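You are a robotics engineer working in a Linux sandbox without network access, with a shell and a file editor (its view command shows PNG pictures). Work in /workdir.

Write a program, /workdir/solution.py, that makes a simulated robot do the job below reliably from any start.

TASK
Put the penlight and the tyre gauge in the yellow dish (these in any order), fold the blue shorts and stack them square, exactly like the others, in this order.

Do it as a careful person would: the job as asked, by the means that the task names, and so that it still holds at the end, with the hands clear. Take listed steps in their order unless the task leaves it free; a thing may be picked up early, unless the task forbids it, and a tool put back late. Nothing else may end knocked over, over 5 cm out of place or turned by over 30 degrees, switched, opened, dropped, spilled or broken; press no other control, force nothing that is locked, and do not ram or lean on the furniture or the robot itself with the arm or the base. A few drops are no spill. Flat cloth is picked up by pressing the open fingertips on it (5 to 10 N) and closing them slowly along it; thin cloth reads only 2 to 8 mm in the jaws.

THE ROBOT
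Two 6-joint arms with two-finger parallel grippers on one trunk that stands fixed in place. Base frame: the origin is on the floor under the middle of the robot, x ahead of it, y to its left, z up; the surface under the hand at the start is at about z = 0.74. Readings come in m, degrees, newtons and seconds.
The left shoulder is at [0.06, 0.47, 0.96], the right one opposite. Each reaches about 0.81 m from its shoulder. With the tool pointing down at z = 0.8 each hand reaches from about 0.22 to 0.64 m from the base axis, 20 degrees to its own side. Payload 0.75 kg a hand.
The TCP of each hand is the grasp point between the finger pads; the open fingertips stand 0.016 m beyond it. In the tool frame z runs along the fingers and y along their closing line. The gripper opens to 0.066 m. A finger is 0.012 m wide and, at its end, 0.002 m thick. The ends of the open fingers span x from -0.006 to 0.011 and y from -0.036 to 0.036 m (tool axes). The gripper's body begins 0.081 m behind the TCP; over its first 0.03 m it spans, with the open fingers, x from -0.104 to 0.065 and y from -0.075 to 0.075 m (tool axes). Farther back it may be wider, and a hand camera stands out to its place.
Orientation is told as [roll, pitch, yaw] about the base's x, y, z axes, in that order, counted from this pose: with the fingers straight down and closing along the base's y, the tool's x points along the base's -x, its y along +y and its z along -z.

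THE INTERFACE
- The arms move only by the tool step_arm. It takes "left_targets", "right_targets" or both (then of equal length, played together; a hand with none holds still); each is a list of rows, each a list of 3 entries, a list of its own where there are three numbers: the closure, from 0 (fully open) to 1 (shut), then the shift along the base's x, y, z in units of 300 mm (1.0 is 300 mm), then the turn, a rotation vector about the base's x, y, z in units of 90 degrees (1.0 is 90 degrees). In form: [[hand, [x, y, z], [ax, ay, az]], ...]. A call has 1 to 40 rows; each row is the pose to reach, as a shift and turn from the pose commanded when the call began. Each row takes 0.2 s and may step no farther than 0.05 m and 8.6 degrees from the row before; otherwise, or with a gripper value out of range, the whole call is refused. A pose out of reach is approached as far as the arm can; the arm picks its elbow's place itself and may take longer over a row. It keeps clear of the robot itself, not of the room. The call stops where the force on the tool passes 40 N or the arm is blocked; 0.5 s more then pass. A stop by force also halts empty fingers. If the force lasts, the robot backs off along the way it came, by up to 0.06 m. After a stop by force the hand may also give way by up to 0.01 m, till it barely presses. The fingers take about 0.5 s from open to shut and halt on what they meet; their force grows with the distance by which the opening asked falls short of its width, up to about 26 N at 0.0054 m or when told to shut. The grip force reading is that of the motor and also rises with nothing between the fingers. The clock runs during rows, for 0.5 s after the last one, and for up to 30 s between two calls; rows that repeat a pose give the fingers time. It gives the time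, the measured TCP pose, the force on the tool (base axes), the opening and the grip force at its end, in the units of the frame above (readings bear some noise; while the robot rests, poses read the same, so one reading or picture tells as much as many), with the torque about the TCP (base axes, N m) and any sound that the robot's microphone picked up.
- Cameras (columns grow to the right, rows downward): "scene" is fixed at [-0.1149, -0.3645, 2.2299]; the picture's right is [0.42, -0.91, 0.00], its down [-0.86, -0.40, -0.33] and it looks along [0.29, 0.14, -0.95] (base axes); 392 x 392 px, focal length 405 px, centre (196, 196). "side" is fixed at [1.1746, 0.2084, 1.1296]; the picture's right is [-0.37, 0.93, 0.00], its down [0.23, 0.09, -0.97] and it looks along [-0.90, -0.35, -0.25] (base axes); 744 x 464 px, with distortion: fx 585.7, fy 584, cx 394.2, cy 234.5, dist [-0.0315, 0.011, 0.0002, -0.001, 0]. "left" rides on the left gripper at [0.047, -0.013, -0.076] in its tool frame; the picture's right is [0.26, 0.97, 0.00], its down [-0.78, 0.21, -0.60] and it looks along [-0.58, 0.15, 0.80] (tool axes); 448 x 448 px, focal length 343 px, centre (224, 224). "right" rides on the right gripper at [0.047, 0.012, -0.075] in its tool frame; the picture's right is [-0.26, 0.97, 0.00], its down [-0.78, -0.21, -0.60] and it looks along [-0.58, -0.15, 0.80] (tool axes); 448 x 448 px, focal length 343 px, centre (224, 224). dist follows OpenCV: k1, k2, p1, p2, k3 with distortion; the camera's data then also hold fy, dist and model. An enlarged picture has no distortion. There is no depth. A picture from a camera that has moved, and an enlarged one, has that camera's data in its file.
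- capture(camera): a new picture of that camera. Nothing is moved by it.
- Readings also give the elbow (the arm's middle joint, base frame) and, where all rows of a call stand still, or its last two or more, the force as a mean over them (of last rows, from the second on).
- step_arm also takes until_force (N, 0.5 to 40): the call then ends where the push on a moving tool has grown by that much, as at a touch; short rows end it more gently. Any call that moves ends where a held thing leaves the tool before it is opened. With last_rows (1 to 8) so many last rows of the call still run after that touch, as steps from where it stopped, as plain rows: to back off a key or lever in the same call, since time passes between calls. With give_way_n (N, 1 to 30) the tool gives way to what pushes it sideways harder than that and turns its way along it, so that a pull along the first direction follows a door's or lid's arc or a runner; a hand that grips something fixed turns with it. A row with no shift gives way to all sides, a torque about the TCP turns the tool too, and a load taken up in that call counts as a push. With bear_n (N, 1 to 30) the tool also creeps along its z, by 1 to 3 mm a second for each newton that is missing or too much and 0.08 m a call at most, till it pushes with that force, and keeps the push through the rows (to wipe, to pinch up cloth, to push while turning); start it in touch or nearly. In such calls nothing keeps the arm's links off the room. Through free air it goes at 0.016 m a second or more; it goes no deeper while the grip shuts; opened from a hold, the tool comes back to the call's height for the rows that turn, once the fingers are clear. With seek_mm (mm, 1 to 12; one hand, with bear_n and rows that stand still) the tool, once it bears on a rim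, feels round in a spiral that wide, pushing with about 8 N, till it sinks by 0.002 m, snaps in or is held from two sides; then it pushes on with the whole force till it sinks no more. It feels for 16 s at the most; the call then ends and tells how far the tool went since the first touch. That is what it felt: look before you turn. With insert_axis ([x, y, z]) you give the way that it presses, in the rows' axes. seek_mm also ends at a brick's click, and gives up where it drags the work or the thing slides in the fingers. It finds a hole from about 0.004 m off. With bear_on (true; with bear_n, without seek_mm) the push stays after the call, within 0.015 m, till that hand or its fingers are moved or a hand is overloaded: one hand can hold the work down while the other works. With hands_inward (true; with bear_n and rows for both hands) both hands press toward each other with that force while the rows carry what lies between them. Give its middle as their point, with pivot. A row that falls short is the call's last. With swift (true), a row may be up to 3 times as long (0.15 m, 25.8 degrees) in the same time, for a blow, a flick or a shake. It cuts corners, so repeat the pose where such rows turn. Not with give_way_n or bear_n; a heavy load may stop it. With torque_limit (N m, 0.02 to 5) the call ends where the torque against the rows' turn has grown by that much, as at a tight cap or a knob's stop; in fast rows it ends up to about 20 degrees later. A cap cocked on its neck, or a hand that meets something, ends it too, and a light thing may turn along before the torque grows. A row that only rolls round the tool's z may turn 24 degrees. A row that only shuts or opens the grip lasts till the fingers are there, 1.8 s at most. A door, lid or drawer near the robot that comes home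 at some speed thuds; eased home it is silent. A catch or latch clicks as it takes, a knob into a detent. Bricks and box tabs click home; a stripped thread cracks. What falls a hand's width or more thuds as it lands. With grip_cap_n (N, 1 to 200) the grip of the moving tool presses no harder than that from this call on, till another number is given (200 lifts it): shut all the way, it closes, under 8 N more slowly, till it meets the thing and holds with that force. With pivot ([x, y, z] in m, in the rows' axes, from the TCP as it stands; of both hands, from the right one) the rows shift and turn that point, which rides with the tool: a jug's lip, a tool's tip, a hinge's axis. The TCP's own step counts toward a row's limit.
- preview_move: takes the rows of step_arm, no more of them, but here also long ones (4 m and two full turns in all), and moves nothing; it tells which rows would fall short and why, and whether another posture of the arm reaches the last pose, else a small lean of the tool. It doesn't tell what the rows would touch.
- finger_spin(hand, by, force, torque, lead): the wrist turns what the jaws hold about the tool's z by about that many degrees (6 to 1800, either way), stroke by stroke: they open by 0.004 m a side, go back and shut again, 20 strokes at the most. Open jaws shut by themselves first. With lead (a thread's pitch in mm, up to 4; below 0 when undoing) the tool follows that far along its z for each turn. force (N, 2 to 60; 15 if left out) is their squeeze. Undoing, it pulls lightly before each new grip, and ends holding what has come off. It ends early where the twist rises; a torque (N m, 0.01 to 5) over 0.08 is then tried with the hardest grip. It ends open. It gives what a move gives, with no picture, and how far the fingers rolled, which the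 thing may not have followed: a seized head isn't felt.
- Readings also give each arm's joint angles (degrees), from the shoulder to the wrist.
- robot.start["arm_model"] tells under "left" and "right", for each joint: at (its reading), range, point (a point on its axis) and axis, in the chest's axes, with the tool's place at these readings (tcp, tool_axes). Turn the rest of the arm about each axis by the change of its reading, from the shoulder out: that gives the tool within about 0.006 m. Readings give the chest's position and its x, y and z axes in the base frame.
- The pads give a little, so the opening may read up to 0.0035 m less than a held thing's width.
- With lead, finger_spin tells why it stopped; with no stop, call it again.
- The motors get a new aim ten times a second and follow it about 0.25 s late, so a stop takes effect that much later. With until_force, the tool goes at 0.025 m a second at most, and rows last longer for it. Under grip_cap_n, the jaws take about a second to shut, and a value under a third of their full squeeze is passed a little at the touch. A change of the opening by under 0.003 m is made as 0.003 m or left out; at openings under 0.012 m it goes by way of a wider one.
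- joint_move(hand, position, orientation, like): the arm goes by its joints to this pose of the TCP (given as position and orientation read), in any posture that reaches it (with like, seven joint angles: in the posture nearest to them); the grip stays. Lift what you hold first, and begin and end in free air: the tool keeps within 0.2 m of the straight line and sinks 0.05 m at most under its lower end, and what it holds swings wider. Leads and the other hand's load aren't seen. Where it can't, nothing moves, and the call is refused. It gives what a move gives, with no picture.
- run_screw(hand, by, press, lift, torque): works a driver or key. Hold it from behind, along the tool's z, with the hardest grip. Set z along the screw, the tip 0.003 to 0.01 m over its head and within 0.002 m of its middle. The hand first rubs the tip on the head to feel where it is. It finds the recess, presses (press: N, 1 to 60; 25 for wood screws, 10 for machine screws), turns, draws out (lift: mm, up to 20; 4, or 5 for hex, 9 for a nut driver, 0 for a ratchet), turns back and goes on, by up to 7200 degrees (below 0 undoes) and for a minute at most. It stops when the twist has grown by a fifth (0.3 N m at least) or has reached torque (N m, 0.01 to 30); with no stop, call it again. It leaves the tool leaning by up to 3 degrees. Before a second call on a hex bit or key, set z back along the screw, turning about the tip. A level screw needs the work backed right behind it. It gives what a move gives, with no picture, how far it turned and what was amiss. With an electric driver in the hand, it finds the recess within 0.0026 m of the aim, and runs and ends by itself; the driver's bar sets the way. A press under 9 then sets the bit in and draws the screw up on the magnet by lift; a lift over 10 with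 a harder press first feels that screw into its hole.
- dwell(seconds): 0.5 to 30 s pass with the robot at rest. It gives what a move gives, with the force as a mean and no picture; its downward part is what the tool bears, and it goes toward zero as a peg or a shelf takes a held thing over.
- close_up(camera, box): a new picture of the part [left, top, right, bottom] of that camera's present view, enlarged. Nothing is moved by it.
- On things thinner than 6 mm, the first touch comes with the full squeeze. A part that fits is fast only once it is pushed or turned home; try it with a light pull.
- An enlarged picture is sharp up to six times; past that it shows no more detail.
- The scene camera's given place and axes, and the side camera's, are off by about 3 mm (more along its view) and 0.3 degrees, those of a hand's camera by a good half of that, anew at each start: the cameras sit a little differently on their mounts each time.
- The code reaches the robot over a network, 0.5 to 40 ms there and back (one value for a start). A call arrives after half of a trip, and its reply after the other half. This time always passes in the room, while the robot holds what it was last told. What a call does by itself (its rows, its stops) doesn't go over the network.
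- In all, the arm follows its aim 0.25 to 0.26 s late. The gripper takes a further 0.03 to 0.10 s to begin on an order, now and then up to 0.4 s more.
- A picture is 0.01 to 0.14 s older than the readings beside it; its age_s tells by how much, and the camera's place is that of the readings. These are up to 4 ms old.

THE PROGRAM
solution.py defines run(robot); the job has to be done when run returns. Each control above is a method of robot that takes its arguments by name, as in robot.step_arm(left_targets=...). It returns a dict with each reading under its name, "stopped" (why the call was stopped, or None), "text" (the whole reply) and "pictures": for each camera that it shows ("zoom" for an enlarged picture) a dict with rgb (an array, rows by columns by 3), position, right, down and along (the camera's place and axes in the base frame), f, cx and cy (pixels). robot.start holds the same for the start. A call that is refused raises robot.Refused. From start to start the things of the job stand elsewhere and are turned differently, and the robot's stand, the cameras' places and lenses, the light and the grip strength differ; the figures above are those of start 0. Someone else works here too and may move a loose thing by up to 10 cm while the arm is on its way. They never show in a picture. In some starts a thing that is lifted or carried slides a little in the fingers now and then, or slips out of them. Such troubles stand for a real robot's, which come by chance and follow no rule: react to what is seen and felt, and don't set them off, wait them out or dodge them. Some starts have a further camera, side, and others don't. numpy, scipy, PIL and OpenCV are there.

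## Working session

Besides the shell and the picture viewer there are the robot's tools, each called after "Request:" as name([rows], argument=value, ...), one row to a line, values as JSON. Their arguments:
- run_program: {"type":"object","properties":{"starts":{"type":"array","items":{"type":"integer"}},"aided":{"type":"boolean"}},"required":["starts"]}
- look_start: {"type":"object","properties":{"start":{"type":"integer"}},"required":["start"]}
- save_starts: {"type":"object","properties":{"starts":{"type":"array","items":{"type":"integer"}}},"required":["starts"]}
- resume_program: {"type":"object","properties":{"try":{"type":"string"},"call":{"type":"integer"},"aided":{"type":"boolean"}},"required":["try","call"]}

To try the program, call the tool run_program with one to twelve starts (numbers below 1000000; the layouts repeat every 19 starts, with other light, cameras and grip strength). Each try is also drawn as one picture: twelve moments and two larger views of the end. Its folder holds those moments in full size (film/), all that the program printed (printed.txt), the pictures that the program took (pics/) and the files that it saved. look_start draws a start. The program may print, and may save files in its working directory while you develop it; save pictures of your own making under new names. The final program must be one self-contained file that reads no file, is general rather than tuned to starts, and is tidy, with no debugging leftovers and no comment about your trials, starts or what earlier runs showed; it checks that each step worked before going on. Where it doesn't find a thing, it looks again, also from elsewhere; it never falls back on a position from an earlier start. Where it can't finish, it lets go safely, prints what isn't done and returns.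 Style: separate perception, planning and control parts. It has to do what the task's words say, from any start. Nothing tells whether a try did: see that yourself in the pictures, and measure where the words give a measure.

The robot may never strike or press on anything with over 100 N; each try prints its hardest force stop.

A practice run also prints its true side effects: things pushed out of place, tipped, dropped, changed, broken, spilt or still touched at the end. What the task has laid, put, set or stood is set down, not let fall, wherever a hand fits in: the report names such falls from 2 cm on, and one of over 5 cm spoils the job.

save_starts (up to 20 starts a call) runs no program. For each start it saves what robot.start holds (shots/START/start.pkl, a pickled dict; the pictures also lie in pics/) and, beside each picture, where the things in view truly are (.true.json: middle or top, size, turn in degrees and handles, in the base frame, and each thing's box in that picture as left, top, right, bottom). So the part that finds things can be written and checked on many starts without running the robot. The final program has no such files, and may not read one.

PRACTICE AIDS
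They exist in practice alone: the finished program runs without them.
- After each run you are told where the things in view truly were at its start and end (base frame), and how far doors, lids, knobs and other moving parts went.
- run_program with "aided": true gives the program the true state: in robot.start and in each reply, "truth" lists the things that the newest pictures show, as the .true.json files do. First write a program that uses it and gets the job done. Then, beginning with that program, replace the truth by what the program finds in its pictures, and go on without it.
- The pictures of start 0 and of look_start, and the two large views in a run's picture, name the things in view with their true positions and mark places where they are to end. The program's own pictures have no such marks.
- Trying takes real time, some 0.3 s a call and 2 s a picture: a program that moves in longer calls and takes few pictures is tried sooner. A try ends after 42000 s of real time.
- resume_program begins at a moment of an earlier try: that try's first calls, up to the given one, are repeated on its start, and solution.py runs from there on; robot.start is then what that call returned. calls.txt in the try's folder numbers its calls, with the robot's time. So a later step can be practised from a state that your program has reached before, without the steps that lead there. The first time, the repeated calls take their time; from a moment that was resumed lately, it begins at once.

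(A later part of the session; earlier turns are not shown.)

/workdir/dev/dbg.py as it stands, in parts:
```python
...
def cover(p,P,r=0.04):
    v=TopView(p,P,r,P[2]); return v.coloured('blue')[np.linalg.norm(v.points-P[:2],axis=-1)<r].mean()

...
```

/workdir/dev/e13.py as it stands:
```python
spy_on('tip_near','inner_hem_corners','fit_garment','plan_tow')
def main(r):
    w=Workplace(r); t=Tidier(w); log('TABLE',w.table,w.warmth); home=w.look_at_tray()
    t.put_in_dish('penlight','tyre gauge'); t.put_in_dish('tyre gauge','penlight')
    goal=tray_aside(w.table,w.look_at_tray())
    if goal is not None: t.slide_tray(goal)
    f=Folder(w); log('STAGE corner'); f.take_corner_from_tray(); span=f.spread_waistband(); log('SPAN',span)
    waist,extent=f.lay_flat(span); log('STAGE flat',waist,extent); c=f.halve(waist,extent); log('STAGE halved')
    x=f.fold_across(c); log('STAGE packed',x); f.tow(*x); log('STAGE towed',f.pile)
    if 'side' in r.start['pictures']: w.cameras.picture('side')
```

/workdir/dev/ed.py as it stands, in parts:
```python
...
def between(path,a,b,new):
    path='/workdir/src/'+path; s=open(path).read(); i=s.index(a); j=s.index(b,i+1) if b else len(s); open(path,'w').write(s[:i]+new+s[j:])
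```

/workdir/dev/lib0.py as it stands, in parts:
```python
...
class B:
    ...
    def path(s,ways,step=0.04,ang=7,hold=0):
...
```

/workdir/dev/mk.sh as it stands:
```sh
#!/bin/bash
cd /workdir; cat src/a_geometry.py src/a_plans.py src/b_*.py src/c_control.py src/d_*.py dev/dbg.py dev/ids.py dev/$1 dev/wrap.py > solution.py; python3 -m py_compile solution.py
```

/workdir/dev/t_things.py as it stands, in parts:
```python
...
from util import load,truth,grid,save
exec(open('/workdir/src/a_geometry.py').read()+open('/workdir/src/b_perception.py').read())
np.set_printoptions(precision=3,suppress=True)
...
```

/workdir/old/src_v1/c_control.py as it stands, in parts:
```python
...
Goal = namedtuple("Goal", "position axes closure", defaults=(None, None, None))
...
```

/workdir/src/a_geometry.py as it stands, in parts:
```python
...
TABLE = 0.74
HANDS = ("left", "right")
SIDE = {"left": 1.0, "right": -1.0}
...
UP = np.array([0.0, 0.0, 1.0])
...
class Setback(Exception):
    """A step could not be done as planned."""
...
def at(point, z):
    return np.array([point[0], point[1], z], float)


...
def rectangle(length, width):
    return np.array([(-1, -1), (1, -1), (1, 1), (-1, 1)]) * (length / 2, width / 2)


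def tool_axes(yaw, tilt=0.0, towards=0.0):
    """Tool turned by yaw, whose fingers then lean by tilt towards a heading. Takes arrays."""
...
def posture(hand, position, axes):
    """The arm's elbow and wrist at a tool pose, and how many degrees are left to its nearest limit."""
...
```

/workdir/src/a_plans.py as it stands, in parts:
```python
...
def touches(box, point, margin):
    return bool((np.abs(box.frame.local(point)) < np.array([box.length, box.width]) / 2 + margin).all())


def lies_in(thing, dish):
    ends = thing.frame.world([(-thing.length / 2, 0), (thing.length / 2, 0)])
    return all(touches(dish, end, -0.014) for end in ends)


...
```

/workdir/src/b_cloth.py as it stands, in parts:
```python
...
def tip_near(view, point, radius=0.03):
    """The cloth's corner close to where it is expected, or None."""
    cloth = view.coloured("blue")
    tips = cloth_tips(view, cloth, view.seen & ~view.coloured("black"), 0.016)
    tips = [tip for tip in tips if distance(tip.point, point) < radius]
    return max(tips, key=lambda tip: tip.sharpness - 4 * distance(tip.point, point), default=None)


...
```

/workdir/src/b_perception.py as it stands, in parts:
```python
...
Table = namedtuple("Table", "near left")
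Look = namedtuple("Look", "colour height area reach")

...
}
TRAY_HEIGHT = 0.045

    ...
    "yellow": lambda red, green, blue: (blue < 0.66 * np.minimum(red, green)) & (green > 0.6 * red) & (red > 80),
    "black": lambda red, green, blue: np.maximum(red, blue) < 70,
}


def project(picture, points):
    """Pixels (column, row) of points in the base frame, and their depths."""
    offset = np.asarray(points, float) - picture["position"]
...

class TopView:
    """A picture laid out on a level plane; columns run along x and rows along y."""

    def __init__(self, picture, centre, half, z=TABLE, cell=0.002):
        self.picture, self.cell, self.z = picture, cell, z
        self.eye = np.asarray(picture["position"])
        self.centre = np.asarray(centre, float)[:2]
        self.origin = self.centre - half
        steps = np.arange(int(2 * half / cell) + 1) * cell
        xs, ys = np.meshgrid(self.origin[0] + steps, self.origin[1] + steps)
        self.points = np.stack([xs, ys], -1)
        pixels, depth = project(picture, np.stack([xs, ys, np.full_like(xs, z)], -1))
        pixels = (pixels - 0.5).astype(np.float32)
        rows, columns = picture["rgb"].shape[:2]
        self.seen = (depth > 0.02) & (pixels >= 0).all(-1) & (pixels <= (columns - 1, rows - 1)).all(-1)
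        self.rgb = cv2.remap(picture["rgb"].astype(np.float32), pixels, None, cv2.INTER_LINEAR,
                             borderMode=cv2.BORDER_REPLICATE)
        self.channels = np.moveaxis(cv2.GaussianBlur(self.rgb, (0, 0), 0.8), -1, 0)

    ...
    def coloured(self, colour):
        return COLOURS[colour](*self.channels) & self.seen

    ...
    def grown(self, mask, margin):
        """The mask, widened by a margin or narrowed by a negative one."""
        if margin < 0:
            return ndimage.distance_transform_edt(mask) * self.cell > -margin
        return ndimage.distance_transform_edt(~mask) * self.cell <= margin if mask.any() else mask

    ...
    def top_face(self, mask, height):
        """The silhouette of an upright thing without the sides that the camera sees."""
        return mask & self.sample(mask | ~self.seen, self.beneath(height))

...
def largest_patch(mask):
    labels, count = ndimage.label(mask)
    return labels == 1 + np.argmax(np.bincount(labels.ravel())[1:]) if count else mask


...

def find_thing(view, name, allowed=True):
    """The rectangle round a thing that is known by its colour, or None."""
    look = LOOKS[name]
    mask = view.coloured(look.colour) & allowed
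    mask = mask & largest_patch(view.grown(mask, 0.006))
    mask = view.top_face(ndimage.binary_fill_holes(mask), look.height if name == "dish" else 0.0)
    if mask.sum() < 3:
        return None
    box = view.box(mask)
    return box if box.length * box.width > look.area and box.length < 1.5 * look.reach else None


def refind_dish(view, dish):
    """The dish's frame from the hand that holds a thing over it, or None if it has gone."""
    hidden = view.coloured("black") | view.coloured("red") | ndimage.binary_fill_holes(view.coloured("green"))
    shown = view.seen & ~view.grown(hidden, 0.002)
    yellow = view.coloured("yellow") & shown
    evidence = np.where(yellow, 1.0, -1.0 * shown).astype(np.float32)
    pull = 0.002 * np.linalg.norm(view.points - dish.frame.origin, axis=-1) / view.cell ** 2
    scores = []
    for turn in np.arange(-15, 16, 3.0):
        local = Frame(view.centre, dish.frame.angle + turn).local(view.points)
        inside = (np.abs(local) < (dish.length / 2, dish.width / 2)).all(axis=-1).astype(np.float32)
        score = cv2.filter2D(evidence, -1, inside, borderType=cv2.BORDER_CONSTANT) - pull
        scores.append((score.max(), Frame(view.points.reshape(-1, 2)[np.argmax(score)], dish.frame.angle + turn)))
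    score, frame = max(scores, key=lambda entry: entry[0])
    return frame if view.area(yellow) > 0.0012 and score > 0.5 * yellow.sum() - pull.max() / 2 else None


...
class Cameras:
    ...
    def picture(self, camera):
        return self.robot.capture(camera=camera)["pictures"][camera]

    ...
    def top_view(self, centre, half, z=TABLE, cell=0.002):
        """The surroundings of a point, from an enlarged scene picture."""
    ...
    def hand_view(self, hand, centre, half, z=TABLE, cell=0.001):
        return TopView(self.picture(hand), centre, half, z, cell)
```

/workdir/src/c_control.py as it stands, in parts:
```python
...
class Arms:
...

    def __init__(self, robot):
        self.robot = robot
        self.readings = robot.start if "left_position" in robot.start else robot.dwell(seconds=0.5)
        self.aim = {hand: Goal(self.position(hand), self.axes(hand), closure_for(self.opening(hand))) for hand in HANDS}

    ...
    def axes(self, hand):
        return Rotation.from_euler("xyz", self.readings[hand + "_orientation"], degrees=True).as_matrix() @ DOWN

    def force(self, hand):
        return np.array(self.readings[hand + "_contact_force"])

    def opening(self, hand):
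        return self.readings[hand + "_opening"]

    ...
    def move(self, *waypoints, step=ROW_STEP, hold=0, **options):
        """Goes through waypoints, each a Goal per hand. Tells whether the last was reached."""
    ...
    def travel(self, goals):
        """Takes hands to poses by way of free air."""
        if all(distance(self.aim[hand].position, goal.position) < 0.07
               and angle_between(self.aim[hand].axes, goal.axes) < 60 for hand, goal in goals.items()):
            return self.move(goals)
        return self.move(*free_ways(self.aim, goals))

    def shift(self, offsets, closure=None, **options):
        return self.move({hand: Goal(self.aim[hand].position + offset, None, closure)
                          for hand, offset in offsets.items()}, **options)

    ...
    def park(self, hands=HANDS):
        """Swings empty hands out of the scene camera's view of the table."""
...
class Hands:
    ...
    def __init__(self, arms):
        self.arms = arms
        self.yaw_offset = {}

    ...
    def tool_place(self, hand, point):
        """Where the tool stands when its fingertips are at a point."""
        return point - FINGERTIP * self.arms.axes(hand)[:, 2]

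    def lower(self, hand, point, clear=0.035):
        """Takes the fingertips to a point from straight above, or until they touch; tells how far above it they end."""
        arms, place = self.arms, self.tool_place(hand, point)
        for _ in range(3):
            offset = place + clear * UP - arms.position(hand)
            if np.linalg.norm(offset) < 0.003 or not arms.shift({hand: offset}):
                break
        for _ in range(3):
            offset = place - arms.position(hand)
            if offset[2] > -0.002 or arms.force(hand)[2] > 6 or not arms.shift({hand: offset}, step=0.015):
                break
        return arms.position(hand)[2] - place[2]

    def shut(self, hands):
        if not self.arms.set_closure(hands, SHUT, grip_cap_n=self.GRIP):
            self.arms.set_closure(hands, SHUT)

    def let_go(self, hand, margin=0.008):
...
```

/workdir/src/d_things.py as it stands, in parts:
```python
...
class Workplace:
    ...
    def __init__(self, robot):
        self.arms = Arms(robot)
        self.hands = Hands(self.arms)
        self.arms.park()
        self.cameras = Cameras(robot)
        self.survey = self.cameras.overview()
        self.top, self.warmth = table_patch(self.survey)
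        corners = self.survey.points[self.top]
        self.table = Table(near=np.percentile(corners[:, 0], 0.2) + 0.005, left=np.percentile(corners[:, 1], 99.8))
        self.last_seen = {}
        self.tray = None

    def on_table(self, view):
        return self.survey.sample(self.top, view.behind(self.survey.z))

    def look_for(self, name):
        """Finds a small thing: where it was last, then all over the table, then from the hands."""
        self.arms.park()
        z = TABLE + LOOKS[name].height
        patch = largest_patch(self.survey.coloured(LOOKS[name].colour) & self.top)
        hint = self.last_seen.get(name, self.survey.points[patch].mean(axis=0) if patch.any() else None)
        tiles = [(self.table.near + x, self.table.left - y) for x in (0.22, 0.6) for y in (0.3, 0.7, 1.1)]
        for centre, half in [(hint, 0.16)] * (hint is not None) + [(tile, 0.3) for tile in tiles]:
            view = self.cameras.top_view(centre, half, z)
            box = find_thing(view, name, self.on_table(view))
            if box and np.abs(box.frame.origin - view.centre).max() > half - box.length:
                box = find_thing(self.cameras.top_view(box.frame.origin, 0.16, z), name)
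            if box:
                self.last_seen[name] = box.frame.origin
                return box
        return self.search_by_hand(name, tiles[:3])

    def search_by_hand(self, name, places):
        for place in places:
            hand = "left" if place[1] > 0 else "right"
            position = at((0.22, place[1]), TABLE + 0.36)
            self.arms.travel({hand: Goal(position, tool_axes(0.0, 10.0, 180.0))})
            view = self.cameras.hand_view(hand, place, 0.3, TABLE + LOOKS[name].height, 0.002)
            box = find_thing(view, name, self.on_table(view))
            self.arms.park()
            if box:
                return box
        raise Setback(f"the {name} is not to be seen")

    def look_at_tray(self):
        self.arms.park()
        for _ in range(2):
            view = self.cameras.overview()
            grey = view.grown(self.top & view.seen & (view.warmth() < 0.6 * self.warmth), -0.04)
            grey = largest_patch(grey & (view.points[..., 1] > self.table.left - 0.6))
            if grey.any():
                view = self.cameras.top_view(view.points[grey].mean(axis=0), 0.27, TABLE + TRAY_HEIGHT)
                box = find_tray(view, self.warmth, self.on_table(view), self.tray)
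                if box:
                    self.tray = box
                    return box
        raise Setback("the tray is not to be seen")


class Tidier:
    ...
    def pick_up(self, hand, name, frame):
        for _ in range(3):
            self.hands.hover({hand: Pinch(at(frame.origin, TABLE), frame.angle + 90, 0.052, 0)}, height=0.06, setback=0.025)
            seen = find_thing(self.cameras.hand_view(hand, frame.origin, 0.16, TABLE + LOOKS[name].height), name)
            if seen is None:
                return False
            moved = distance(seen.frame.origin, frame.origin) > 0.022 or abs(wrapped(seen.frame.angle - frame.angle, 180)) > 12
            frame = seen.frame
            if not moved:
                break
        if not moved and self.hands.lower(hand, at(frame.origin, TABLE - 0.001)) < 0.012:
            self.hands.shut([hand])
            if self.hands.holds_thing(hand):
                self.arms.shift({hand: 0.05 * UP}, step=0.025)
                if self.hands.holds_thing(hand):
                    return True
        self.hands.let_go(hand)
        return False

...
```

View /workdir/view/a.png

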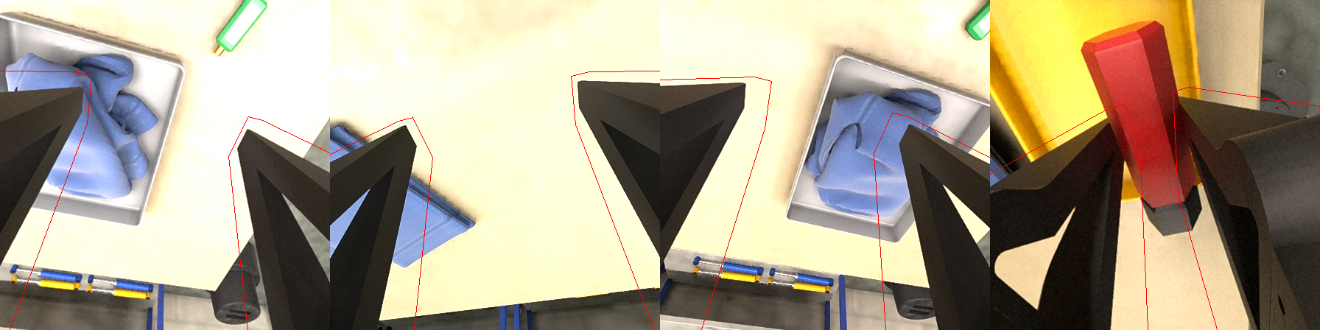

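```bash
cd /workdir && python3 - <<'E'
import sys; sys.path.insert(0,'dev'); from ed import *
between('b_perception.py','Look = namedtuple','TRAY_HEIGHT =','''Look = namedtuple("Look", "colour height length width")

LOOKS = {
    "penlight": Look("red", 0.018, 0.066, 0.024),
    "tyre gauge": Look("green", 0.016, 0.069, 0.024),
    "dish": Look("yellow", 0.025, 0.150, 0.104),
}
''')
sub('b_perception.py','''    "black": lambda red, green, blue: np.maximum(red, blue) < 70,
}
''','''    "black": lambda red, green, blue: np.maximum(red, blue) < 70,
}
# Corners of a wedge that encloses a finger, from its inner face in the tool frame.
FINGER = np.array([(x, y, z) for z, xs, ys in ((0.017, (-0.007, 0.012), (-0.001, 0.004)),
                                               (-0.055, (-0.028, 0.028), (-0.001, 0.028))) for x in xs for y in ys])
''')
sub('b_perception.py','''class TopView:''','''def finger_silhouette(picture, position, axes, opening):
    """The pixels of a hand camera's picture that its own fingers cover."""
    covered = np.zeros(picture["rgb"].shape[:2], np.uint8)
    for side in (1, -1):
        corners = position + ((FINGER + (0, opening / 2, 0)) * (1, side, 1)) @ axes.T
        cv2.fillConvexPoly(covered, cv2.convexHull(project(picture, corners)[0].astype(np.int32)), 1)
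    return covered


class TopView:''')
sub('b_perception.py','z=TABLE, cell=0.002):\n        self.picture,','z=TABLE, cell=0.002, covered=None):\n        self.picture,')
sub('b_perception.py','''        self.rgb = cv2.remap(''','''        if covered is not None:
            self.seen &= cv2.remap(covered, pixels, None, cv2.INTER_NEAREST) == 0
        self.rgb = cv2.remap(''')
between('b_perception.py','def find_thing(','def refind_dish','''def find_thing(view, name, allowed=True):
    """The rectangle round a thing that is known by its colour, or None unless it shows as a whole."""
    look = LOOKS[name]
    mask = view.coloured(look.colour) & allowed
    mask = mask & largest_patch(view.grown(mask, 0.006))
    mask = view.top_face(ndimage.binary_fill_holes(mask), look.height if name == "dish" else 0.0)
    if mask.sum() < 3:
        return None
    box = view.box(mask)
    whole = 0.8 * look.length < box.length < 1.4 * look.length and look.width - 0.012 < box.width < look.width + 0.025
    return box if whole else None


''')
sub('b_perception.py','''    def __init__(self, robot):
        self.robot = robot
''','''    def __init__(self, robot, arms):
        self.robot, self.arms = robot, arms
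''')
sub('b_perception.py','''        return TopView(self.picture(hand), centre, half, z, cell)''','''        picture, arms = self.picture(hand), self.arms
        fingers = finger_silhouette(picture, arms.position(hand), arms.axes(hand), arms.opening(hand))
        return TopView(picture, centre, half, z, cell, fingers)''')
sub('b_cloth.py','view.seen & ~view.coloured("black"), 0.016)','view.seen, 0.016)')
sub('d_things.py','Cameras(robot)','Cameras(robot, self.arms)')
between('d_things.py','    def look_for(','    def look_at_tray','''    def look_for(self, name):
        """Finds a small thing, first where it was last and then all over the table."""
        patch = largest_patch(self.survey.coloured(LOOKS[name].colour) & self.top)
        hint = self.last_seen.get(name, self.survey.points[patch].mean(axis=0) if patch.any() else None)
        tiles = [(self.table.near + x, self.table.left - y) for x in (0.2, 0.55) for y in (0.3, 0.7, 1.1)]
        looks = [(self.look_from_above, hint, 0.16), (self.look_by_hand, hint, 0.2)] if hint is not None else []
        looks += [(look, tile, 0.3) for look in (self.look_from_above, self.look_by_hand) for tile in tiles]
        for look, centre, half in looks:
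            box = look(name, centre, half)
            if box:
                self.last_seen[name] = box.frame.origin
                return box
        raise Setback(f"the {name} is not to be seen")

    def look_from_above(self, name, centre, half):
        self.arms.park()
        view = self.cameras.top_view(centre, half, TABLE + LOOKS[name].height)
        return find_thing(view, name, self.on_table(view))

    def look_by_hand(self, name, centre, half):
        hand = "left" if centre[1] > 0 else "right"
        position = at((np.clip(centre[0] - 0.02, 0.3, 0.42), centre[1]), TABLE + 0.05 + half)
        self.arms.park([other for other in HANDS if other != hand])
        self.arms.travel({hand: Goal(position, tool_axes(0.0, 15.0, 180.0), 0.0)})
        view = self.cameras.hand_view(hand, centre, half, TABLE + LOOKS[name].height, half / 150)
        return find_thing(view, name, self.on_table(view))

''')
between('c_control.py','    def lower(','    def shut(','''    def lower(self, hand, point, clear=0.035):
        """Takes the fingertips to a point from straight above, or until they touch; tells how far above it they end."""
        arms, place = self.arms, self.tool_place(hand, point)
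        for _ in range(3):
            offset = place + clear * UP - arms.position(hand)
            if np.linalg.norm(offset) < 0.003 or not arms.shift({hand: offset}):
                break
        arms.move({hand: Goal(at(arms.aim[hand].position + place - arms.position(hand), place[2]))}, step=0.012)
        for _ in range(3):
            offset = place - arms.position(hand)
            if offset[2] > -0.002 or arms.force(hand)[2] > 6 or not arms.shift({hand: np.clip(offset, -0.004, 0.004)}):
                break
        if arms.force(hand)[2] > 6:
            arms.move({hand: Goal(at(arms.aim[hand].position, arms.position(hand)[2] + 0.001))})
        return arms.position(hand)[2] - place[2]

''')
sub('a_plans.py','touches(dish, end, -0.014)','touches(dish, end, -0.005)')
sub('d_things.py','at(frame.origin, TABLE - 0.001)) < 0.012','at(frame.origin, TABLE)) < 0.012')
E
cat > /tmp/t.py <<'E'
exec(open('/workdir/dev/lib.py').read())
for hand,c in (('right',(0.27,-0.62)),('right',(0.27,-0.32)),('right',(0.42,-0.37)),('right',(0.32,-0.67)),('left',(0.25,0.3)),('left',(0.3,0.05)),('left',(0.45,0.55))):
    p=at((np.clip(c[0]-0.02,0.3,0.42),c[1]),TABLE+0.25); R=tool_axes(0.,15.,180.)
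    cam=p+R@np.array([0.047,0.012*(-SIDE[hand]),-0.075]); A=np.array([[0.26*SIDE[hand],0.97,0],[-0.78,0.21*SIDE[hand],-0.60],[-0.58,0.15*SIDE[hand],0.80]])@R.T
    q={'position':cam,'right':A[0],'down':A[1],'along':A[2],'f':343,'cx':224,'cy':224}
    print(hand,c,round(float(posture(hand,p,R).slack)),project(q,[at(np.add(c,d),0.76) for d in rectangle(.1,.15)])[0].round().tolist())
E
python3 /tmp/t.py
```

```text
right (0.27, -0.62) 38 [[131.0, 43.0], [169.0, 161.0], [332.0, 120.0], [314.0, -13.0]]
right (0.27, -0.32) 38 [[131.0, 43.0], [169.0, 161.0], [332.0, 120.0], [314.0, -13.0]]
right (0.42, -0.37) 33 [[151.0, 106.0], [184.0, 210.0], [340.0, 175.0], [324.0, 57.0]]
right (0.32, -0.67) 38 [[151.0, 106.0], [184.0, 210.0], [340.0, 175.0], [324.0, 57.0]]
left (0.25, 0.3) 38 [[138.0, -44.0], [119.0, 96.0], [286.0, 140.0], [325.0, 16.0]]
left (0.3, 0.05) 23 [[128.0, 30.0], [111.0, 154.0], [270.0, 191.0], [305.0, 82.0]]
left (0.45, 0.55) 32 [[122.0, 71.0], [107.0, 185.0], [261.0, 220.0], [293.0, 117.0]]
```

```bash
cd /workdir && python3 - <<'E'
import sys; sys.path.insert(0,'dev'); from ed import *
sub('d_things.py','at((np.clip(centre[0] - 0.02, 0.3, 0.42), centre[1]), TABLE + 0.05 + half)','at((np.clip(centre[0], 0.28, 0.42), centre[1]), TABLE + 0.12 + half)')
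sub('d_things.py','tool_axes(0.0, 15.0, 180.0)','tool_axes(0.0, 18.0, 180.0)')
E
sed -i 's/p=at((np.clip(c\[0\]-0.02,0.3,0.42),c\[1\]),TABLE+0.25); R=tool_axes(0.,15.,180.)/p=at((np.clip(c[0],0.28,0.42),c[1]),TABLE+0.32); R=tool_axes(0.,18.,180.)/' /tmp/t.py; python3 /tmp/t.py; dev/mk.sh e13.py; python3 dev/ft13.py | tail -2
```

```text
right (0.27, -0.62) 23 [[165.0, 88.0], [191.0, 179.0], [323.0, 147.0], [307.0, 47.0]]
right (0.27, -0.32) 23 [[165.0, 88.0], [191.0, 179.0], [323.0, 147.0], [307.0, 47.0]]
right (0.42, -0.37) 16 [[168.0, 98.0], [193.0, 187.0], [324.0, 156.0], [309.0, 58.0]]
right (0.32, -0.67) 22 [[168.0, 98.0], [193.0, 187.0], [324.0, 156.0], [309.0, 58.0]]
left (0.25, 0.3) 23 [[145.0, 25.0], [128.0, 128.0], [262.0, 162.0], [289.0, 68.0]]
left (0.3, 0.05) 5 [[139.0, 58.0], [124.0, 156.0], [255.0, 187.0], [280.0, 98.0]]
left (0.45, 0.55) 16 [[134.0, 89.0], [119.0, 183.0], [248.0, 212.0], [272.0, 126.0]]
17 118 [0.56 0.41] -0.01 [ 0.26  -0.009] 0.36 [ 0.4   -0.009] 
18 120 [0.469 0.354] -0.12 [ 0.26 -0.07] 0.36 [ 0.4  -0.07] 
```

Request:
run_program(starts=[38,39,40,41,42,43,45,46,47,51,54,56], aided=true)

```text
start 38: the program ran to its end; ended at 330 s after 234 calls; force stops 0; side effects: none; picture: runs/021_start38/film.png
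truly, at the start (base frame, m): penlight middle [0.282, 0.1, 0.751], turned -90.0 degrees; yellow dish inside top [0.32, -0.67, 0.744], turned -90.0 degrees; tyre gauge middle [0.343, 0.278, 0.749], turned -22.0 degrees; blue shorts middle [0.521, 0.103, 0.777], its own corners (two of the hem, then the upper outer ends) [[0.509, 0.058, 0.745], [0.639, 0.064, 0.745], [0.64, 0.168, 0.75], [0.493, 0.197, 0.746]], the middle of its top edge [0.597, 0.122, 0.745], 18% lying open; grey laundry tray middle [0.542, 0.109, 0.762], turned -1.0 degrees
truly, at the end (base frame, m): penlight middle [0.301, -0.662, 0.755], turned 92.0 degrees; yellow dish inside top [0.32, -0.67, 0.744], turned -90.0 degrees; tyre gauge middle [0.295, -0.017, 0.749], turned -90.0 degrees; blue shorts middle [0.521, 0.103, 0.777], its own corners (two of the hem, then the upper outer ends) [[0.509, 0.058, 0.745], [0.639, 0.064, 0.745], [0.64, 0.168, 0.75], [0.493, 0.197, 0.746]], the middle of its top edge [0.597, 0.122, 0.745], 18% lying open; grey laundry tray middle [0.542, 0.109, 0.762], turned -1.0 degrees
ERR Setback('the tyre gauge does not get into the dish')

start 39: the program ran to its end; ended at 293 s after 255 calls; force stops 0; side effects: none; picture: runs/021_start39/film.png
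truly, at the start (base frame, m): penlight middle [0.301, 0.319, 0.751], turned 115.0 degrees; yellow dish inside top [0.27, -0.32, 0.744], turned -90.0 degrees; tyre gauge middle [0.29, 0.574, 0.749], turned 156.0 degrees; blue shorts middle [0.513, 0.505, 0.777], its own corners (two of the hem, then the upper outer ends) [[0.5, 0.46, 0.745], [0.63, 0.462, 0.745], [0.635, 0.566, 0.75], [0.488, 0.6, 0.746]], the middle of its top edge [0.59, 0.521, 0.745], 18% lying open; grey laundry tray middle [0.534, 0.51, 0.762], turned -3.0 degrees; yellow dish middle [0.27, -0.32, 0.752], turned -90.0 degrees; folded blue shorts middle [0.534, -0.274, 0.764], turned -92.0 degrees; folded blue shorts middle [0.525, -0.272, 0.748], turned -95.0 degrees
truly, at the end (base frame, m): penlight middle [0.256, -0.308, 0.755], turned 83.0 degrees; yellow dish inside top [0.27, -0.32, 0.744], turned -90.0 degrees; tyre gauge middle [0.276, -0.015, 0.749], turned 85.0 degrees; blue shorts middle [0.513, 0.505, 0.777], its own corners (two of the hem, then the upper outer ends) [[0.5, 0.46, 0.745], [0.63, 0.462, 0.745], [0.635, 0.566, 0.75], [0.488, 0.6, 0.746]], the middle of its top edge [0.59, 0.521, 0.745], 18% lying open; yellow dish middle [0.27, -0.32, 0.752], turned -90.0 degrees; folded blue shorts middle [0.534, -0.274, 0.764], turned -92.0 degrees; folded blue shorts middle [0.525, -0.272, 0.748], turned -95.0 degrees
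ERR Setback('the tyre gauge does not get into the dish')

start 40: the program ran to its end; ended at 300 s after 253 calls; force stops 0; side effects: none; picture: runs/021_start40/film.png
truly, at the start (base frame, m): penlight middle [0.461, 0.478, 0.751], turned 80.0 degrees; yellow dish inside top [0.42, -0.37, 0.744], turned -90.0 degrees; tyre gauge middle [0.399, 0.481, 0.749], turned -108.0 degrees; blue shorts middle [0.644, 0.415, 0.777], its own corners (two of the hem, then the upper outer ends) [[0.632, 0.37, 0.745], [0.762, 0.375, 0.745], [0.764, 0.48, 0.75], [0.617, 0.51, 0.746]], the middle of its top edge [0.72, 0.434, 0.745], 18% lying open; grey laundry tray middle [0.665, 0.421, 0.762], turned -2.0 degrees; yellow dish middle [0.42, -0.37, 0.752], turned -90.0 degrees
truly, at the end (base frame, m): penlight middle [0.402, -0.371, 0.755], turned -92.0 degrees; yellow dish inside top [0.42, -0.37, 0.744], turned -90.0 degrees; tyre gauge middle [0.397, -0.008, 0.749], turned 88.0 degrees; blue shorts middle [0.644, 0.415, 0.777], its own corners (two of the hem, then the upper outer ends) [[0.632, 0.37, 0.745], [0.762, 0.375, 0.745], [0.764, 0.48, 0.75], [0.617, 0.51, 0.746]], the middle of its top edge [0.72, 0.434, 0.745], 18% lying open; yellow dish middle [0.42, -0.37, 0.752], turned -90.0 degrees
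ERR Setback('the tyre gauge does not get into the dish')

start 41: the program ran to its end; ended at 131 s after 104 calls; force stops 0; side effects: none; picture: runs/021_start41/film.png
truly, at the start (base frame, m): penlight middle [0.283, 0.304, 0.751], turned 177.0 degrees; yellow dish inside top [0.27, -0.52, 0.744], turned -90.0 degrees; tyre gauge middle [0.39, 0.041, 0.749], turned -26.0 degrees; blue shorts middle [0.49, 0.247, 0.777], its own corners (two of the hem, then the upper outer ends) [[0.488, 0.2, 0.745], [0.614, 0.232, 0.745], [0.594, 0.335, 0.75], [0.444, 0.333, 0.746]], the middle of its top edge [0.561, 0.28, 0.745], 18% lying open; grey laundry tray middle [0.509, 0.257, 0.762], turned 10.0 degrees
truly, at the end (base frame, m): penlight middle [0.222, 0.001, 0.751], turned 87.0 degrees; yellow dish inside top [0.27, -0.52, 0.744], turned -90.0 degrees; tyre gauge middle [0.39, 0.041, 0.749], turned -26.0 degrees; blue shorts middle [0.49, 0.247, 0.777], its own corners (two of the hem, then the upper outer ends) [[0.488, 0.2, 0.745], [0.614, 0.232, 0.745], [0.594, 0.335, 0.75], [0.444, 0.333, 0.746]], the middle of its top edge [0.561, 0.28, 0.745], 18% lying open; grey laundry tray middle [0.509, 0.257, 0.762], turned 10.0 degrees
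ERR Setback('the penlight does not get into the dish')

start 42: the program ran to its end; ended at 307 s after 262 calls; force stops 0; side effects: none; picture: runs/021_start42/film.png
truly, at the start (base frame, m): penlight middle [0.352, 0.516, 0.751], turned 118.0 degrees; yellow dish inside top [0.37, -0.42, 0.744], turned -90.0 degrees; tyre gauge middle [0.527, 0.224, 0.749], turned -26.0 degrees; blue shorts middle [0.59, 0.456, 0.777], its own corners (two of the hem, then the upper outer ends) [[0.587, 0.41, 0.745], [0.714, 0.441, 0.745], [0.694, 0.544, 0.75], [0.544, 0.543, 0.746]], the middle of its top edge [0.66, 0.49, 0.745], 18% lying open; grey laundry tray middle [0.609, 0.466, 0.762], turned 10.0 degrees
truly, at the end (base frame, m): penlight middle [0.347, -0.408, 0.755], turned 93.0 degrees; yellow dish inside top [0.369, -0.42, 0.744], turned -90.0 degrees; tyre gauge middle [0.345, -0.012, 0.749], turned -88.0 degrees; blue shorts middle [0.59, 0.456, 0.777], its own corners (two of the hem, then the upper outer ends) [[0.587, 0.41, 0.745], [0.714, 0.441, 0.745], [0.694, 0.544, 0.75], [0.544, 0.543, 0.746]], the middle of its top edge [0.66, 0.49, 0.745], 18% lying open; yellow dish middle [0.369, -0.42, 0.752], turned -90.0 degrees
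ERR Setback('the tyre gauge does not get into the dish')

start 43: the program ran to its end; ended at 374 s after 274 calls; force stops 0; side effects: none; picture: runs/021_start43/film.png
truly, at the start (base frame, m): penlight middle [0.288, 0.385, 0.751], turned 64.0 degrees; yellow dish inside top [0.27, -0.42, 0.744], turned -90.0 degrees; tyre gauge middle [0.374, 0.292, 0.749], turned 168.0 degrees; blue shorts middle [0.468, 0.465, 0.777], its own corners (two of the hem, then the upper outer ends) [[0.458, 0.42, 0.745], [0.588, 0.431, 0.745], [0.585, 0.535, 0.75], [0.437, 0.558, 0.746]], the middle of its top edge [0.543, 0.487, 0.745], 18% lying open; grey laundry tray middle [0.489, 0.472, 0.762], turned 1.0 degrees; folded blue shorts middle [0.504, -0.313, 0.764], turned -65.0 degrees; folded blue shorts middle [0.487, -0.301, 0.748], turned -68.0 degrees
truly, at the end (base frame, m): penlight middle [0.249, -0.42, 0.755], turned -94.0 degrees; yellow dish inside top [0.27, -0.42, 0.744], turned -90.0 degrees; tyre gauge middle [0.274, -0.011, 0.749], turned 86.0 degrees; blue shorts middle [0.468, 0.465, 0.777], its own corners (two of the hem, then the upper outer ends) [[0.458, 0.42, 0.745], [0.588, 0.431, 0.745], [0.585, 0.535, 0.75], [0.437, 0.558, 0.746]], the middle of its top edge [0.543, 0.487, 0.745], 18% lying open; folded blue shorts middle [0.487, -0.301, 0.748], turned -68.0 degrees; folded blue shorts middle [0.504, -0.313, 0.764], turned -65.0 degrees; yellow dish middle [0.27, -0.42, 0.752], turned -90.0 degrees
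ERR Setback('the tyre gauge does not get into the dish')

start 45: the program ran to its end; ended at 399 s after 245 calls; force stops 0; side effects: none; picture: runs/021_start45/film.png
truly, at the start (base frame, m): penlight middle [0.384, 0.471, 0.751], turned -126.0 degrees; yellow dish inside top [0.37, -0.52, 0.744], turned -90.0 degrees; tyre gauge middle [0.381, 0.287, 0.749], turned 149.0 degrees; blue shorts middle [0.6, 0.296, 0.777], its own corners (two of the hem, then the upper outer ends) [[0.58, 0.254, 0.745], [0.709, 0.236, 0.745], [0.73, 0.338, 0.75], [0.59, 0.394, 0.746]], the middle of its top edge [0.678, 0.3, 0.745], 18% lying open; grey laundry tray middle [0.621, 0.298, 0.762], turned -12.0 degrees
truly, at the end (base frame, m): penlight middle [0.351, -0.527, 0.755], turned -90.0 degrees; yellow dish inside top [0.37, -0.52, 0.744], turned -90.0 degrees; tyre gauge middle [0.338, -0.004, 0.749], turned 88.0 degrees; blue shorts middle [0.6, 0.296, 0.777], its own corners (two of the hem, then the upper outer ends) [[0.58, 0.254, 0.745], [0.709, 0.236, 0.745], [0.73, 0.338, 0.75], [0.59, 0.394, 0.746]], the middle of its top edge [0.678, 0.3, 0.745], 18% lying open; grey laundry tray middle [0.621, 0.298, 0.762], turned -12.0 degrees
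ERR Setback('the tyre gauge does not get into the dish')

start 46: the program ran to its end; ended at 178 s after 137 calls; force stops 0; side effects: work shorts is still touched; picture: runs/021_start46/film.png
truly, at the start (base frame, m): penlight middle [0.439, 0.425, 0.751], turned 111.0 degrees; yellow dish inside top [0.42, -0.37, 0.744], turned -90.0 degrees; tyre gauge middle [0.399, 0.305, 0.749], turned 105.0 degrees; blue shorts middle [0.621, 0.473, 0.777], its own corners (two of the hem, then the upper outer ends) [[0.609, 0.428, 0.745], [0.74, 0.432, 0.745], [0.742, 0.537, 0.75], [0.594, 0.567, 0.746]], the middle of its top edge [0.697, 0.49, 0.745], 18% lying open; grey laundry tray middle [0.642, 0.478, 0.762], turned -2.0 degrees
truly, at the end (base frame, m): penlight middle [0.397, -0.352, 0.755], turned 85.0 degrees; yellow dish inside top [0.42, -0.37, 0.744], turned -90.0 degrees; tyre gauge middle [0.431, -0.359, 0.753], turned 86.0 degrees; blue shorts middle [0.443, -0.009, 0.814], its own corners (two of the hem, then the upper outer ends) [[0.504, 0.108, 0.75], [0.608, -0.216, 0.745], [0.253, 0.009, 0.845], [0.316, 0.001, 0.828]], the middle of its top edge [0.319, 0.008, 0.996], 45% lying open; yellow dish middle [0.42, -0.37, 0.752], turned -90.0 degrees
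ERR Setback('the right hand does not reach [ 0.64 -0.03  0.76]')

start 47: the program ran to its end; ended at 295 s after 223 calls; force stops 0; side effects: none; picture: runs/021_start47/film.png
truly, at the start (base frame, m): penlight middle [0.248, 0.442, 0.751], turned -69.0 degrees; yellow dish inside top [0.27, -0.42, 0.744], turned -90.0 degrees; tyre gauge middle [0.27, 0.209, 0.749], turned -80.0 degrees; blue shorts middle [0.475, 0.473, 0.777], its own corners (two of the hem, then the upper outer ends) [[0.458, 0.43, 0.745], [0.588, 0.419, 0.745], [0.603, 0.522, 0.75], [0.46, 0.57, 0.746]], the middle of its top edge [0.553, 0.482, 0.745], 18% lying open; grey laundry tray middle [0.497, 0.476, 0.762], turned -9.0 degrees; folded blue shorts middle [0.497, -0.328, 0.764], turned -109.0 degrees; folded blue shorts middle [0.5, -0.315, 0.748], turned -111.0 degrees
truly, at the end (base frame, m): penlight middle [0.253, -0.426, 0.755], turned -87.0 degrees; yellow dish inside top [0.27, -0.42, 0.744], turned -90.0 degrees; tyre gauge middle [0.271, -0.027, 0.749], turned -87.0 degrees; blue shorts middle [0.475, 0.473, 0.777], its own corners (two of the hem, then the upper outer ends) [[0.458, 0.43, 0.745], [0.588, 0.419, 0.745], [0.603, 0.522, 0.75], [0.46, 0.57, 0.746]], the middle of its top edge [0.553, 0.482, 0.745], 18% lying open; folded blue shorts middle [0.497, -0.328, 0.764], turned -109.0 degrees; folded blue shorts middle [0.5, -0.315, 0.748], turned -111.0 degrees; yellow dish middle [0.27, -0.42, 0.752], turned -90.0 degrees
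ERR Setback('the tyre gauge does not get into the dish')

start 51: the program ran to its end; ended at 277 s after 183 calls; force stops 0; side effects: work shorts pile was pushed out of place; picture: runs/021_start51/film.png
truly, at the start (base frame, m): penlight middle [0.425, 0.517, 0.751], turned -106.0 degrees; yellow dish inside top [0.42, -0.37, 0.744], turned -90.0 degrees; tyre gauge middle [0.37, 0.393, 0.749], turned 66.0 degrees; blue shorts middle [0.624, 0.47, 0.777], its own corners (two of the hem, then the upper outer ends) [[0.609, 0.426, 0.745], [0.74, 0.422, 0.745], [0.748, 0.526, 0.75], [0.603, 0.566, 0.746]], the middle of its top edge [0.701, 0.483, 0.745], 18% lying open; yellow dish middle [0.42, -0.37, 0.752], turned -90.0 degrees; grey laundry tray middle [0.645, 0.475, 0.762], turned -6.0 degrees; folded blue shorts middle [0.681, -0.302, 0.764], turned -103.0 degrees
truly, at the end (base frame, m): penlight middle [0.393, -0.361, 0.755], turned 87.0 degrees; yellow dish inside top [0.419, -0.37, 0.744], turned -90.0 degrees; tyre gauge middle [0.429, -0.374, 0.753], turned -88.0 degrees; blue shorts middle [0.668, -0.217, 0.759], its own corners (two of the hem, then the upper outer ends) [[0.561, -0.346, 0.741], [0.727, -0.116, 0.741], [0.798, -0.13, 0.741], [0.843, -0.25, 0.768]], the middle of its top edge [0.775, -0.089, 0.775], 36% lying open

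start 54: the program ran to its end; ended at 347 s after 258 calls; force stops 0; side effects: none; picture: runs/021_start54/film.png
truly, at the start (base frame, m): penlight middle [0.319, 0.287, 0.751], turned 78.0 degrees; yellow dish inside top [0.32, -0.47, 0.744], turned -90.0 degrees; tyre gauge middle [0.319, 0.458, 0.749], turned 155.0 degrees; blue shorts middle [0.55, 0.32, 0.777], its own corners (two of the hem, then the upper outer ends) [[0.558, 0.274, 0.745], [0.674, 0.333, 0.745], [0.632, 0.429, 0.75], [0.486, 0.394, 0.746]], the middle of its top edge [0.612, 0.368, 0.745], 18% lying open; grey laundry tray middle [0.567, 0.334, 0.762], turned 23.0 degrees
truly, at the end (base frame, m): penlight middle [0.299, -0.45, 0.755], turned 93.0 degrees; yellow dish inside top [0.32, -0.47, 0.744], turned -90.0 degrees; tyre gauge middle [0.301, -0.015, 0.749], turned 93.0 degrees; blue shorts middle [0.55, 0.32, 0.777], its own corners (two of the hem, then the upper outer ends) [[0.558, 0.274, 0.745], [0.674, 0.333, 0.745], [0.632, 0.429, 0.75], [0.486, 0.394, 0.746]], the middle of its top edge [0.612, 0.368, 0.745], 18% lying open
ERR Setback('the tyre gauge does not get into the dish')

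start 56: the program ran to its end; ended at 426 s after 312 calls; force stops 0; side effects: none; picture: runs/021_start56/film.png
truly, at the start (base frame, m): penlight middle [0.245, 0.14, 0.751], turned 156.0 degrees; yellow dish inside top [0.27, -0.62, 0.744], turned -90.0 degrees; tyre gauge middle [0.244, 0.372, 0.749], turned 61.0 degrees; blue shorts middle [0.448, 0.265, 0.777], its own corners (two of the hem, then the upper outer ends) [[0.432, 0.221, 0.745], [0.563, 0.217, 0.745], [0.572, 0.321, 0.75], [0.427, 0.361, 0.746]], the middle of its top edge [0.525, 0.278, 0.745], 18% lying open; grey laundry tray middle [0.469, 0.269, 0.762], turned -6.0 degrees
truly, at the end (base frame, m): penlight middle [0.286, -0.633, 0.755], turned -89.0 degrees; yellow dish inside top [0.27, -0.62, 0.744], turned -90.0 degrees; tyre gauge middle [0.273, -0.023, 0.749], turned -88.0 degrees; blue shorts middle [0.448, 0.265, 0.777], its own corners (two of the hem, then the upper outer ends) [[0.432, 0.221, 0.745], [0.563, 0.217, 0.745], [0.572, 0.321, 0.75], [0.427, 0.361, 0.746]], the middle of its top edge [0.525, 0.278, 0.745], 18% lying open; grey laundry tray middle [0.469, 0.269, 0.762], turned -6.0 degrees
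ERR Setback('the tyre gauge does not get into the dish')
```

```bash
cd /workdir/runs && grep -v "close_up\|capture\|park<" 021_start39/log.txt | sed -n '40,75p' | cut -c1-150; echo; grep -v "close_up\|capture\|park<" 021_start41/log.txt | sed -n '5,40p' | cut -c1-150
```

```text
#44 [49.0 rt47] let_go<lay_in | r [ 0.257 -0.316  0.766] e[ 1  2 14] F[2 1 2] o0.0307 g0 y90 t2
#45 [50.0 rt47] withdraw<let_go | r [ 0.249 -0.321  0.847] e[-7 -3  4] F[-1  1 -3] o0.0307 g0 y90 t3
   = find_thing penlight Box(F([ 0.263 -0.315] 82.9) 0.068x0.029)
   = find_thing dish Box(F([ 0.275 -0.318] -90.0) 0.152x0.100)
   = find_thing tyre gauge Box(F([0.305 0.569] -24.0) 0.071x0.030)
   = find_thing tyre gauge Box(F([0.305 0.569] -24.0) 0.071x0.030)
   = find_thing dish Box(F([ 0.276 -0.318] -90.0) 0.150x0.100)
   = find_thing penlight Box(F([ 0.263 -0.315] 83.3) 0.068x0.029)
#53 [57.5 rt54] hover<pick_up | l [0.282 0.58  0.822] e[0 0 6] F[0 0 1] o0.0508 g0 y-24 t1
   = find_thing tyre gauge Box(F([0.291 0.572] -24.0) 0.065x0.027)
#55 [58.2 rt55] lower<pick_up | l [0.291 0.573 0.791] e[0 1 6] F[-1  1  1] o0.0508 g0 y-24 t1
#56 [59.3 rt56] lower<pick_up | l [0.291 0.572 0.762] e[0 1 6] F[0 1 2] o0.0508 g0 y-24 t1
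#57 [60.0 rt57] lower<pick_up | l [0.291 0.572 0.757] e[0 1 5] F[1 0 2] o0.0508 g0 y-24 t1
#58 [61.5 rt58] shut<pick_up | l [0.29  0.571 0.756] e[0 0 4] F[-2  0  4] o0.0249 g26 y-24 t1
#59 [62.6 rt59] pick_up<put_in_dish | l [0.284 0.568 0.797] e[-6 -3 -5] F[ 0 -1 -3] o0.0249 g26 y-24 t2
#60 [66.3 rt63] set_down<put_in_dish | l [ 0.269 -0.016  0.798] e[-1  4 -3] F[-1  5  0] o0.0249 g26 y-90 t1
#61 [67.0 rt64] lower<set_down | l [ 0.271 -0.02   0.794] e[-1  4 -3] F[-1  5 -1] o0.0249 g26 y-90 t1
#62 [68.3 rt65] lower<set_down | l [ 0.271 -0.021  0.76 ] e[0 3 1] F[0 0 1] o0.0249 g26 y-90 t1
#63 [69.2 rt66] let_go<set_down | l [ 0.271 -0.021  0.759] e[0 3 0] F[-1  2  1] o0.0499 g0 y-90 t1
#64 [70.2 rt66] withdraw<let_go | l [ 0.269 -0.017  0.823] e[ -2   7 -26] F[ 0  0 -1] o0.0499 g0 y-90 t3
   = find_thing tyre gauge Box(F([ 0.279 -0.027] -90.0) 0.066x0.030)
   = find_thing dish Box(F([ 0.275 -0.318] -90.0) 0.150x0.100)
   = find_thing penlight Box(F([ 0.263 -0.315] 82.9) 0.066x0.029)
#69 [80.9 rt74] hover<pick_up | r [ 0.278 -0.054  0.827] e[-1 -2 11] F[0 0 1] o0.0522 g0 y90 t2
   = find_thing tyre gauge Box(F([ 0.269 -0.025] -87.4) 0.068x0.027)
#71 [81.7 rt76] lower<pick_up | r [ 0.268 -0.03   0.788] e[-2 -8  8] F[-3 -4  0] o0.0522 g0 y90 t2
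#72 [82.4 rt76] lower<pick_up | r [ 0.271 -0.022  0.79 ] e[-1 -5  6] F[-2 -4  0] o0.0522 g0 y90 t2
#73 [83.1 rt77] lower<pick_up | r [ 0.271 -0.022  0.79 ] e[ 0 -2  5] F[0 2 0] o0.0522 g0 y90 t2
#74 [84.2 rt77] lower<pick_up | r [ 0.27  -0.023  0.768] e[ 0 -1 12] F[1 1 1] o0.0522 g0 y90 t2
#75 [84.9 rt78] lower<pick_up | r [ 0.27  -0.024  0.763] e[ 0  0 11] F[0 2 0] o0.0522 g0 y90 t2
#76 [85.6 rt78] lower<pick_up | r [ 0.27  -0.025  0.759] e[-1  0 11] F[0 1 2] o0.0522 g0 y90 t2
#77 [86.3 rt79] lower<pick_up | r [ 0.269 -0.025  0.756] e[-1  0 12] F[0 1 1] o0.0522 g0 y90 t2
#78 [87.6 rt80] shut<pick_up | r [ 0.269 -0.025  0.755] e[-2  0 11] F[0 0 4] o0.0255 g26 y90 t2
#79 [88.7 rt81] pick_up<put_in_dish | r [ 0.264 -0.033  0.781] e[ -7  -8 -14] F[ 0  2 -2] o0.0252 g25 y90 t3
#80 [91.4 rt84] lay_in<put_in_dish | r [ 0.288 -0.317  0.806] e[-3  0  5] F[ 3  3 -2] o0.0252 g26 y90 t3
   = refind_dish F([ 0.264 -0.388] -99.0)

   = find_thing tyre gauge Box(F([0.386 0.039] -26.6) 0.069x0.030)
#9 [8.7 rt8] hover<pick_up | l [0.266 0.299 0.824] e[0 0 8] F[ 2 -1  1] o0.0522 g0 y-3 t1
   = find_thing penlight Box(F([0.29  0.311] -1.6) 0.065x0.025)
#11 [9.5 rt9] lower<pick_up | l [0.282 0.314 0.789] e[-8  3  7] F[-2  2  1] o0.0522 g0 y-4 t0
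#12 [10.2 rt10] lower<pick_up | l [0.292 0.311 0.79 ] e[-6  3  6] F[-3  1  1] o0.0522 g0 y-3 t1
#13 [11.3 rt11] lower<pick_up | l [0.294 0.31  0.763] e[-2  2  7] F[0 0 1] o0.0522 g0 y-3 t1
#14 [12.0 rt12] lower<pick_up | l [0.293 0.31  0.759] e[1 1 8] F[0 0 2] o0.0522 g0 y-3 t1
#15 [12.7 rt12] lower<pick_up | l [0.291 0.311 0.757] e[3 0 9] F[ 1  1 16] o0.0522 g0 y-3 t1
#16 [13.4 rt13] lower<pick_up | l [0.287 0.313 0.757] e[-2  2 -1] F[ 2 -2 -2] o0.0522 g0 y-4 t0
#17 [15.0 rt14] shut<pick_up | l [0.284 0.314 0.757] e[-4  4 -1] F[ 3 -2  0] o0.0238 g26 y-3 t1
#18 [16.1 rt15] pick_up<put_in_dish | l [0.28  0.318 0.803] e[-8  7 -5] F[ 0  1 -3] o0.0238 g27 y-3 t1
#19 [19.8 rt20] set_down<put_in_dish | l [ 0.269 -0.015  0.8  ] e[-1  5 -1] F[-2  5  0] o0.0236 g26 y-90 t1
#20 [20.5 rt20] lower<set_down | l [ 0.271 -0.019  0.794] e[-1  6 -2] F[-3  6  0] o0.0236 g26 y-90 t1
#21 [21.8 rt22] lower<set_down | l [ 0.271 -0.022  0.762] e[0 3 3] F[0 0 1] o0.0236 g26 y-90 t1
#22 [22.6 rt23] lower<set_down | l [ 0.271 -0.022  0.76 ] e[0 1 4] F[ 2 -2  4] o0.0236 g26 y-90 t1
#23 [23.5 rt23] let_go<set_down | l [ 0.274 -0.022  0.759] e[3 2 4] F[ 4 -4  8] o0.0482 g0 y-90 t1
#24 [24.4 rt24] withdraw<let_go | l [ 0.267 -0.013  0.821] e[ -4  10 -25] F[ 0  0 -2] o0.0488 g0 y-90 t3
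   = find_thing penlight Box(F([ 0.269 -0.041] 87.3) 0.067x0.028)
   = find_thing dish Box(F([ 0.267 -0.523] -90.0) 0.150x0.098)
   = find_thing tyre gauge Box(F([0.386 0.04 ] -26.6) 0.069x0.030)
#29 [35.1 rt33] hover<pick_up | r [ 0.267 -0.069  0.827] e[ 0 -3 10] F[1 0 1] o0.052 g0 y87 t1
   = find_thing penlight Box(F([ 0.263 -0.036] -90.0) 0.069x0.024)
#31 [36.1 rt34] lower<pick_up | r [ 0.262 -0.042  0.786] e[-2 -9  6] F[-3 -4  1] o0.052 g0 y87 t2
#32 [36.8 rt34] lower<pick_up | r [ 0.265 -0.034  0.79 ] e[ 0 -7  5] F[-2 -4  1] o0.052 g0 y87 t1
#33 [37.9 rt35] lower<pick_up | r [ 0.265 -0.032  0.765] e[ 2 -3  9] F[1 0 1] o0.052 g0 y87 t1
#34 [38.6 rt36] lower<pick_up | r [ 0.264 -0.034  0.761] e[ 2 -1 10] F[0 1 1] o0.052 g0 y87 t1
#35 [39.3 rt36] lower<pick_up | r [ 0.263 -0.036  0.757] e[ 2 -1  9] F[0 1 1] o0.052 g0 y87 t1
#36 [41.2 rt38] shut<pick_up | r [ 0.262 -0.037  0.755] e[ 0 -2  7] F[ 1 -1  2] o0.0 g19 y87 t1
#37 [42.1 rt38] let_go<pick_up | r [ 0.262 -0.037  0.755] e[ 0 -2  7] F[0 0 1] o0.008 g0 y87 t1
#38 [43.1 rt39] withdraw<let_go | r [ 0.258 -0.043  0.82 ] e[ -3  -8 -18] F[ 0 -1 -1] o0.008 g0 y87 t3
   = find_thing penlight Box(F([ 0.224 -0.011] 86.4) 0.067x0.028)
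   = find_thing dish Box(F([ 0.267 -0.523] -90.0) 0.150x0.098)
   = find_thing tyre gauge Box(F([0.386 0.039] -26.6) 0.069x0.030)
#43 [53.8 rt47] hover<pick_up | r [ 0.224 -0.038  0.824] e[ 1 -2  8] F[ 0 -2  1] o0.052 g0 y86 t1
   = find_thing penlight Box(F([ 0.22  -0.007] 88.8) 0.068x0.025)
#45 [54.5 rt48] lower<pick_up | r [ 0.222 -0.029  0.808] e[  2 -24  25] F[-2 -4  1] o0.052 g0 y86 t2
```

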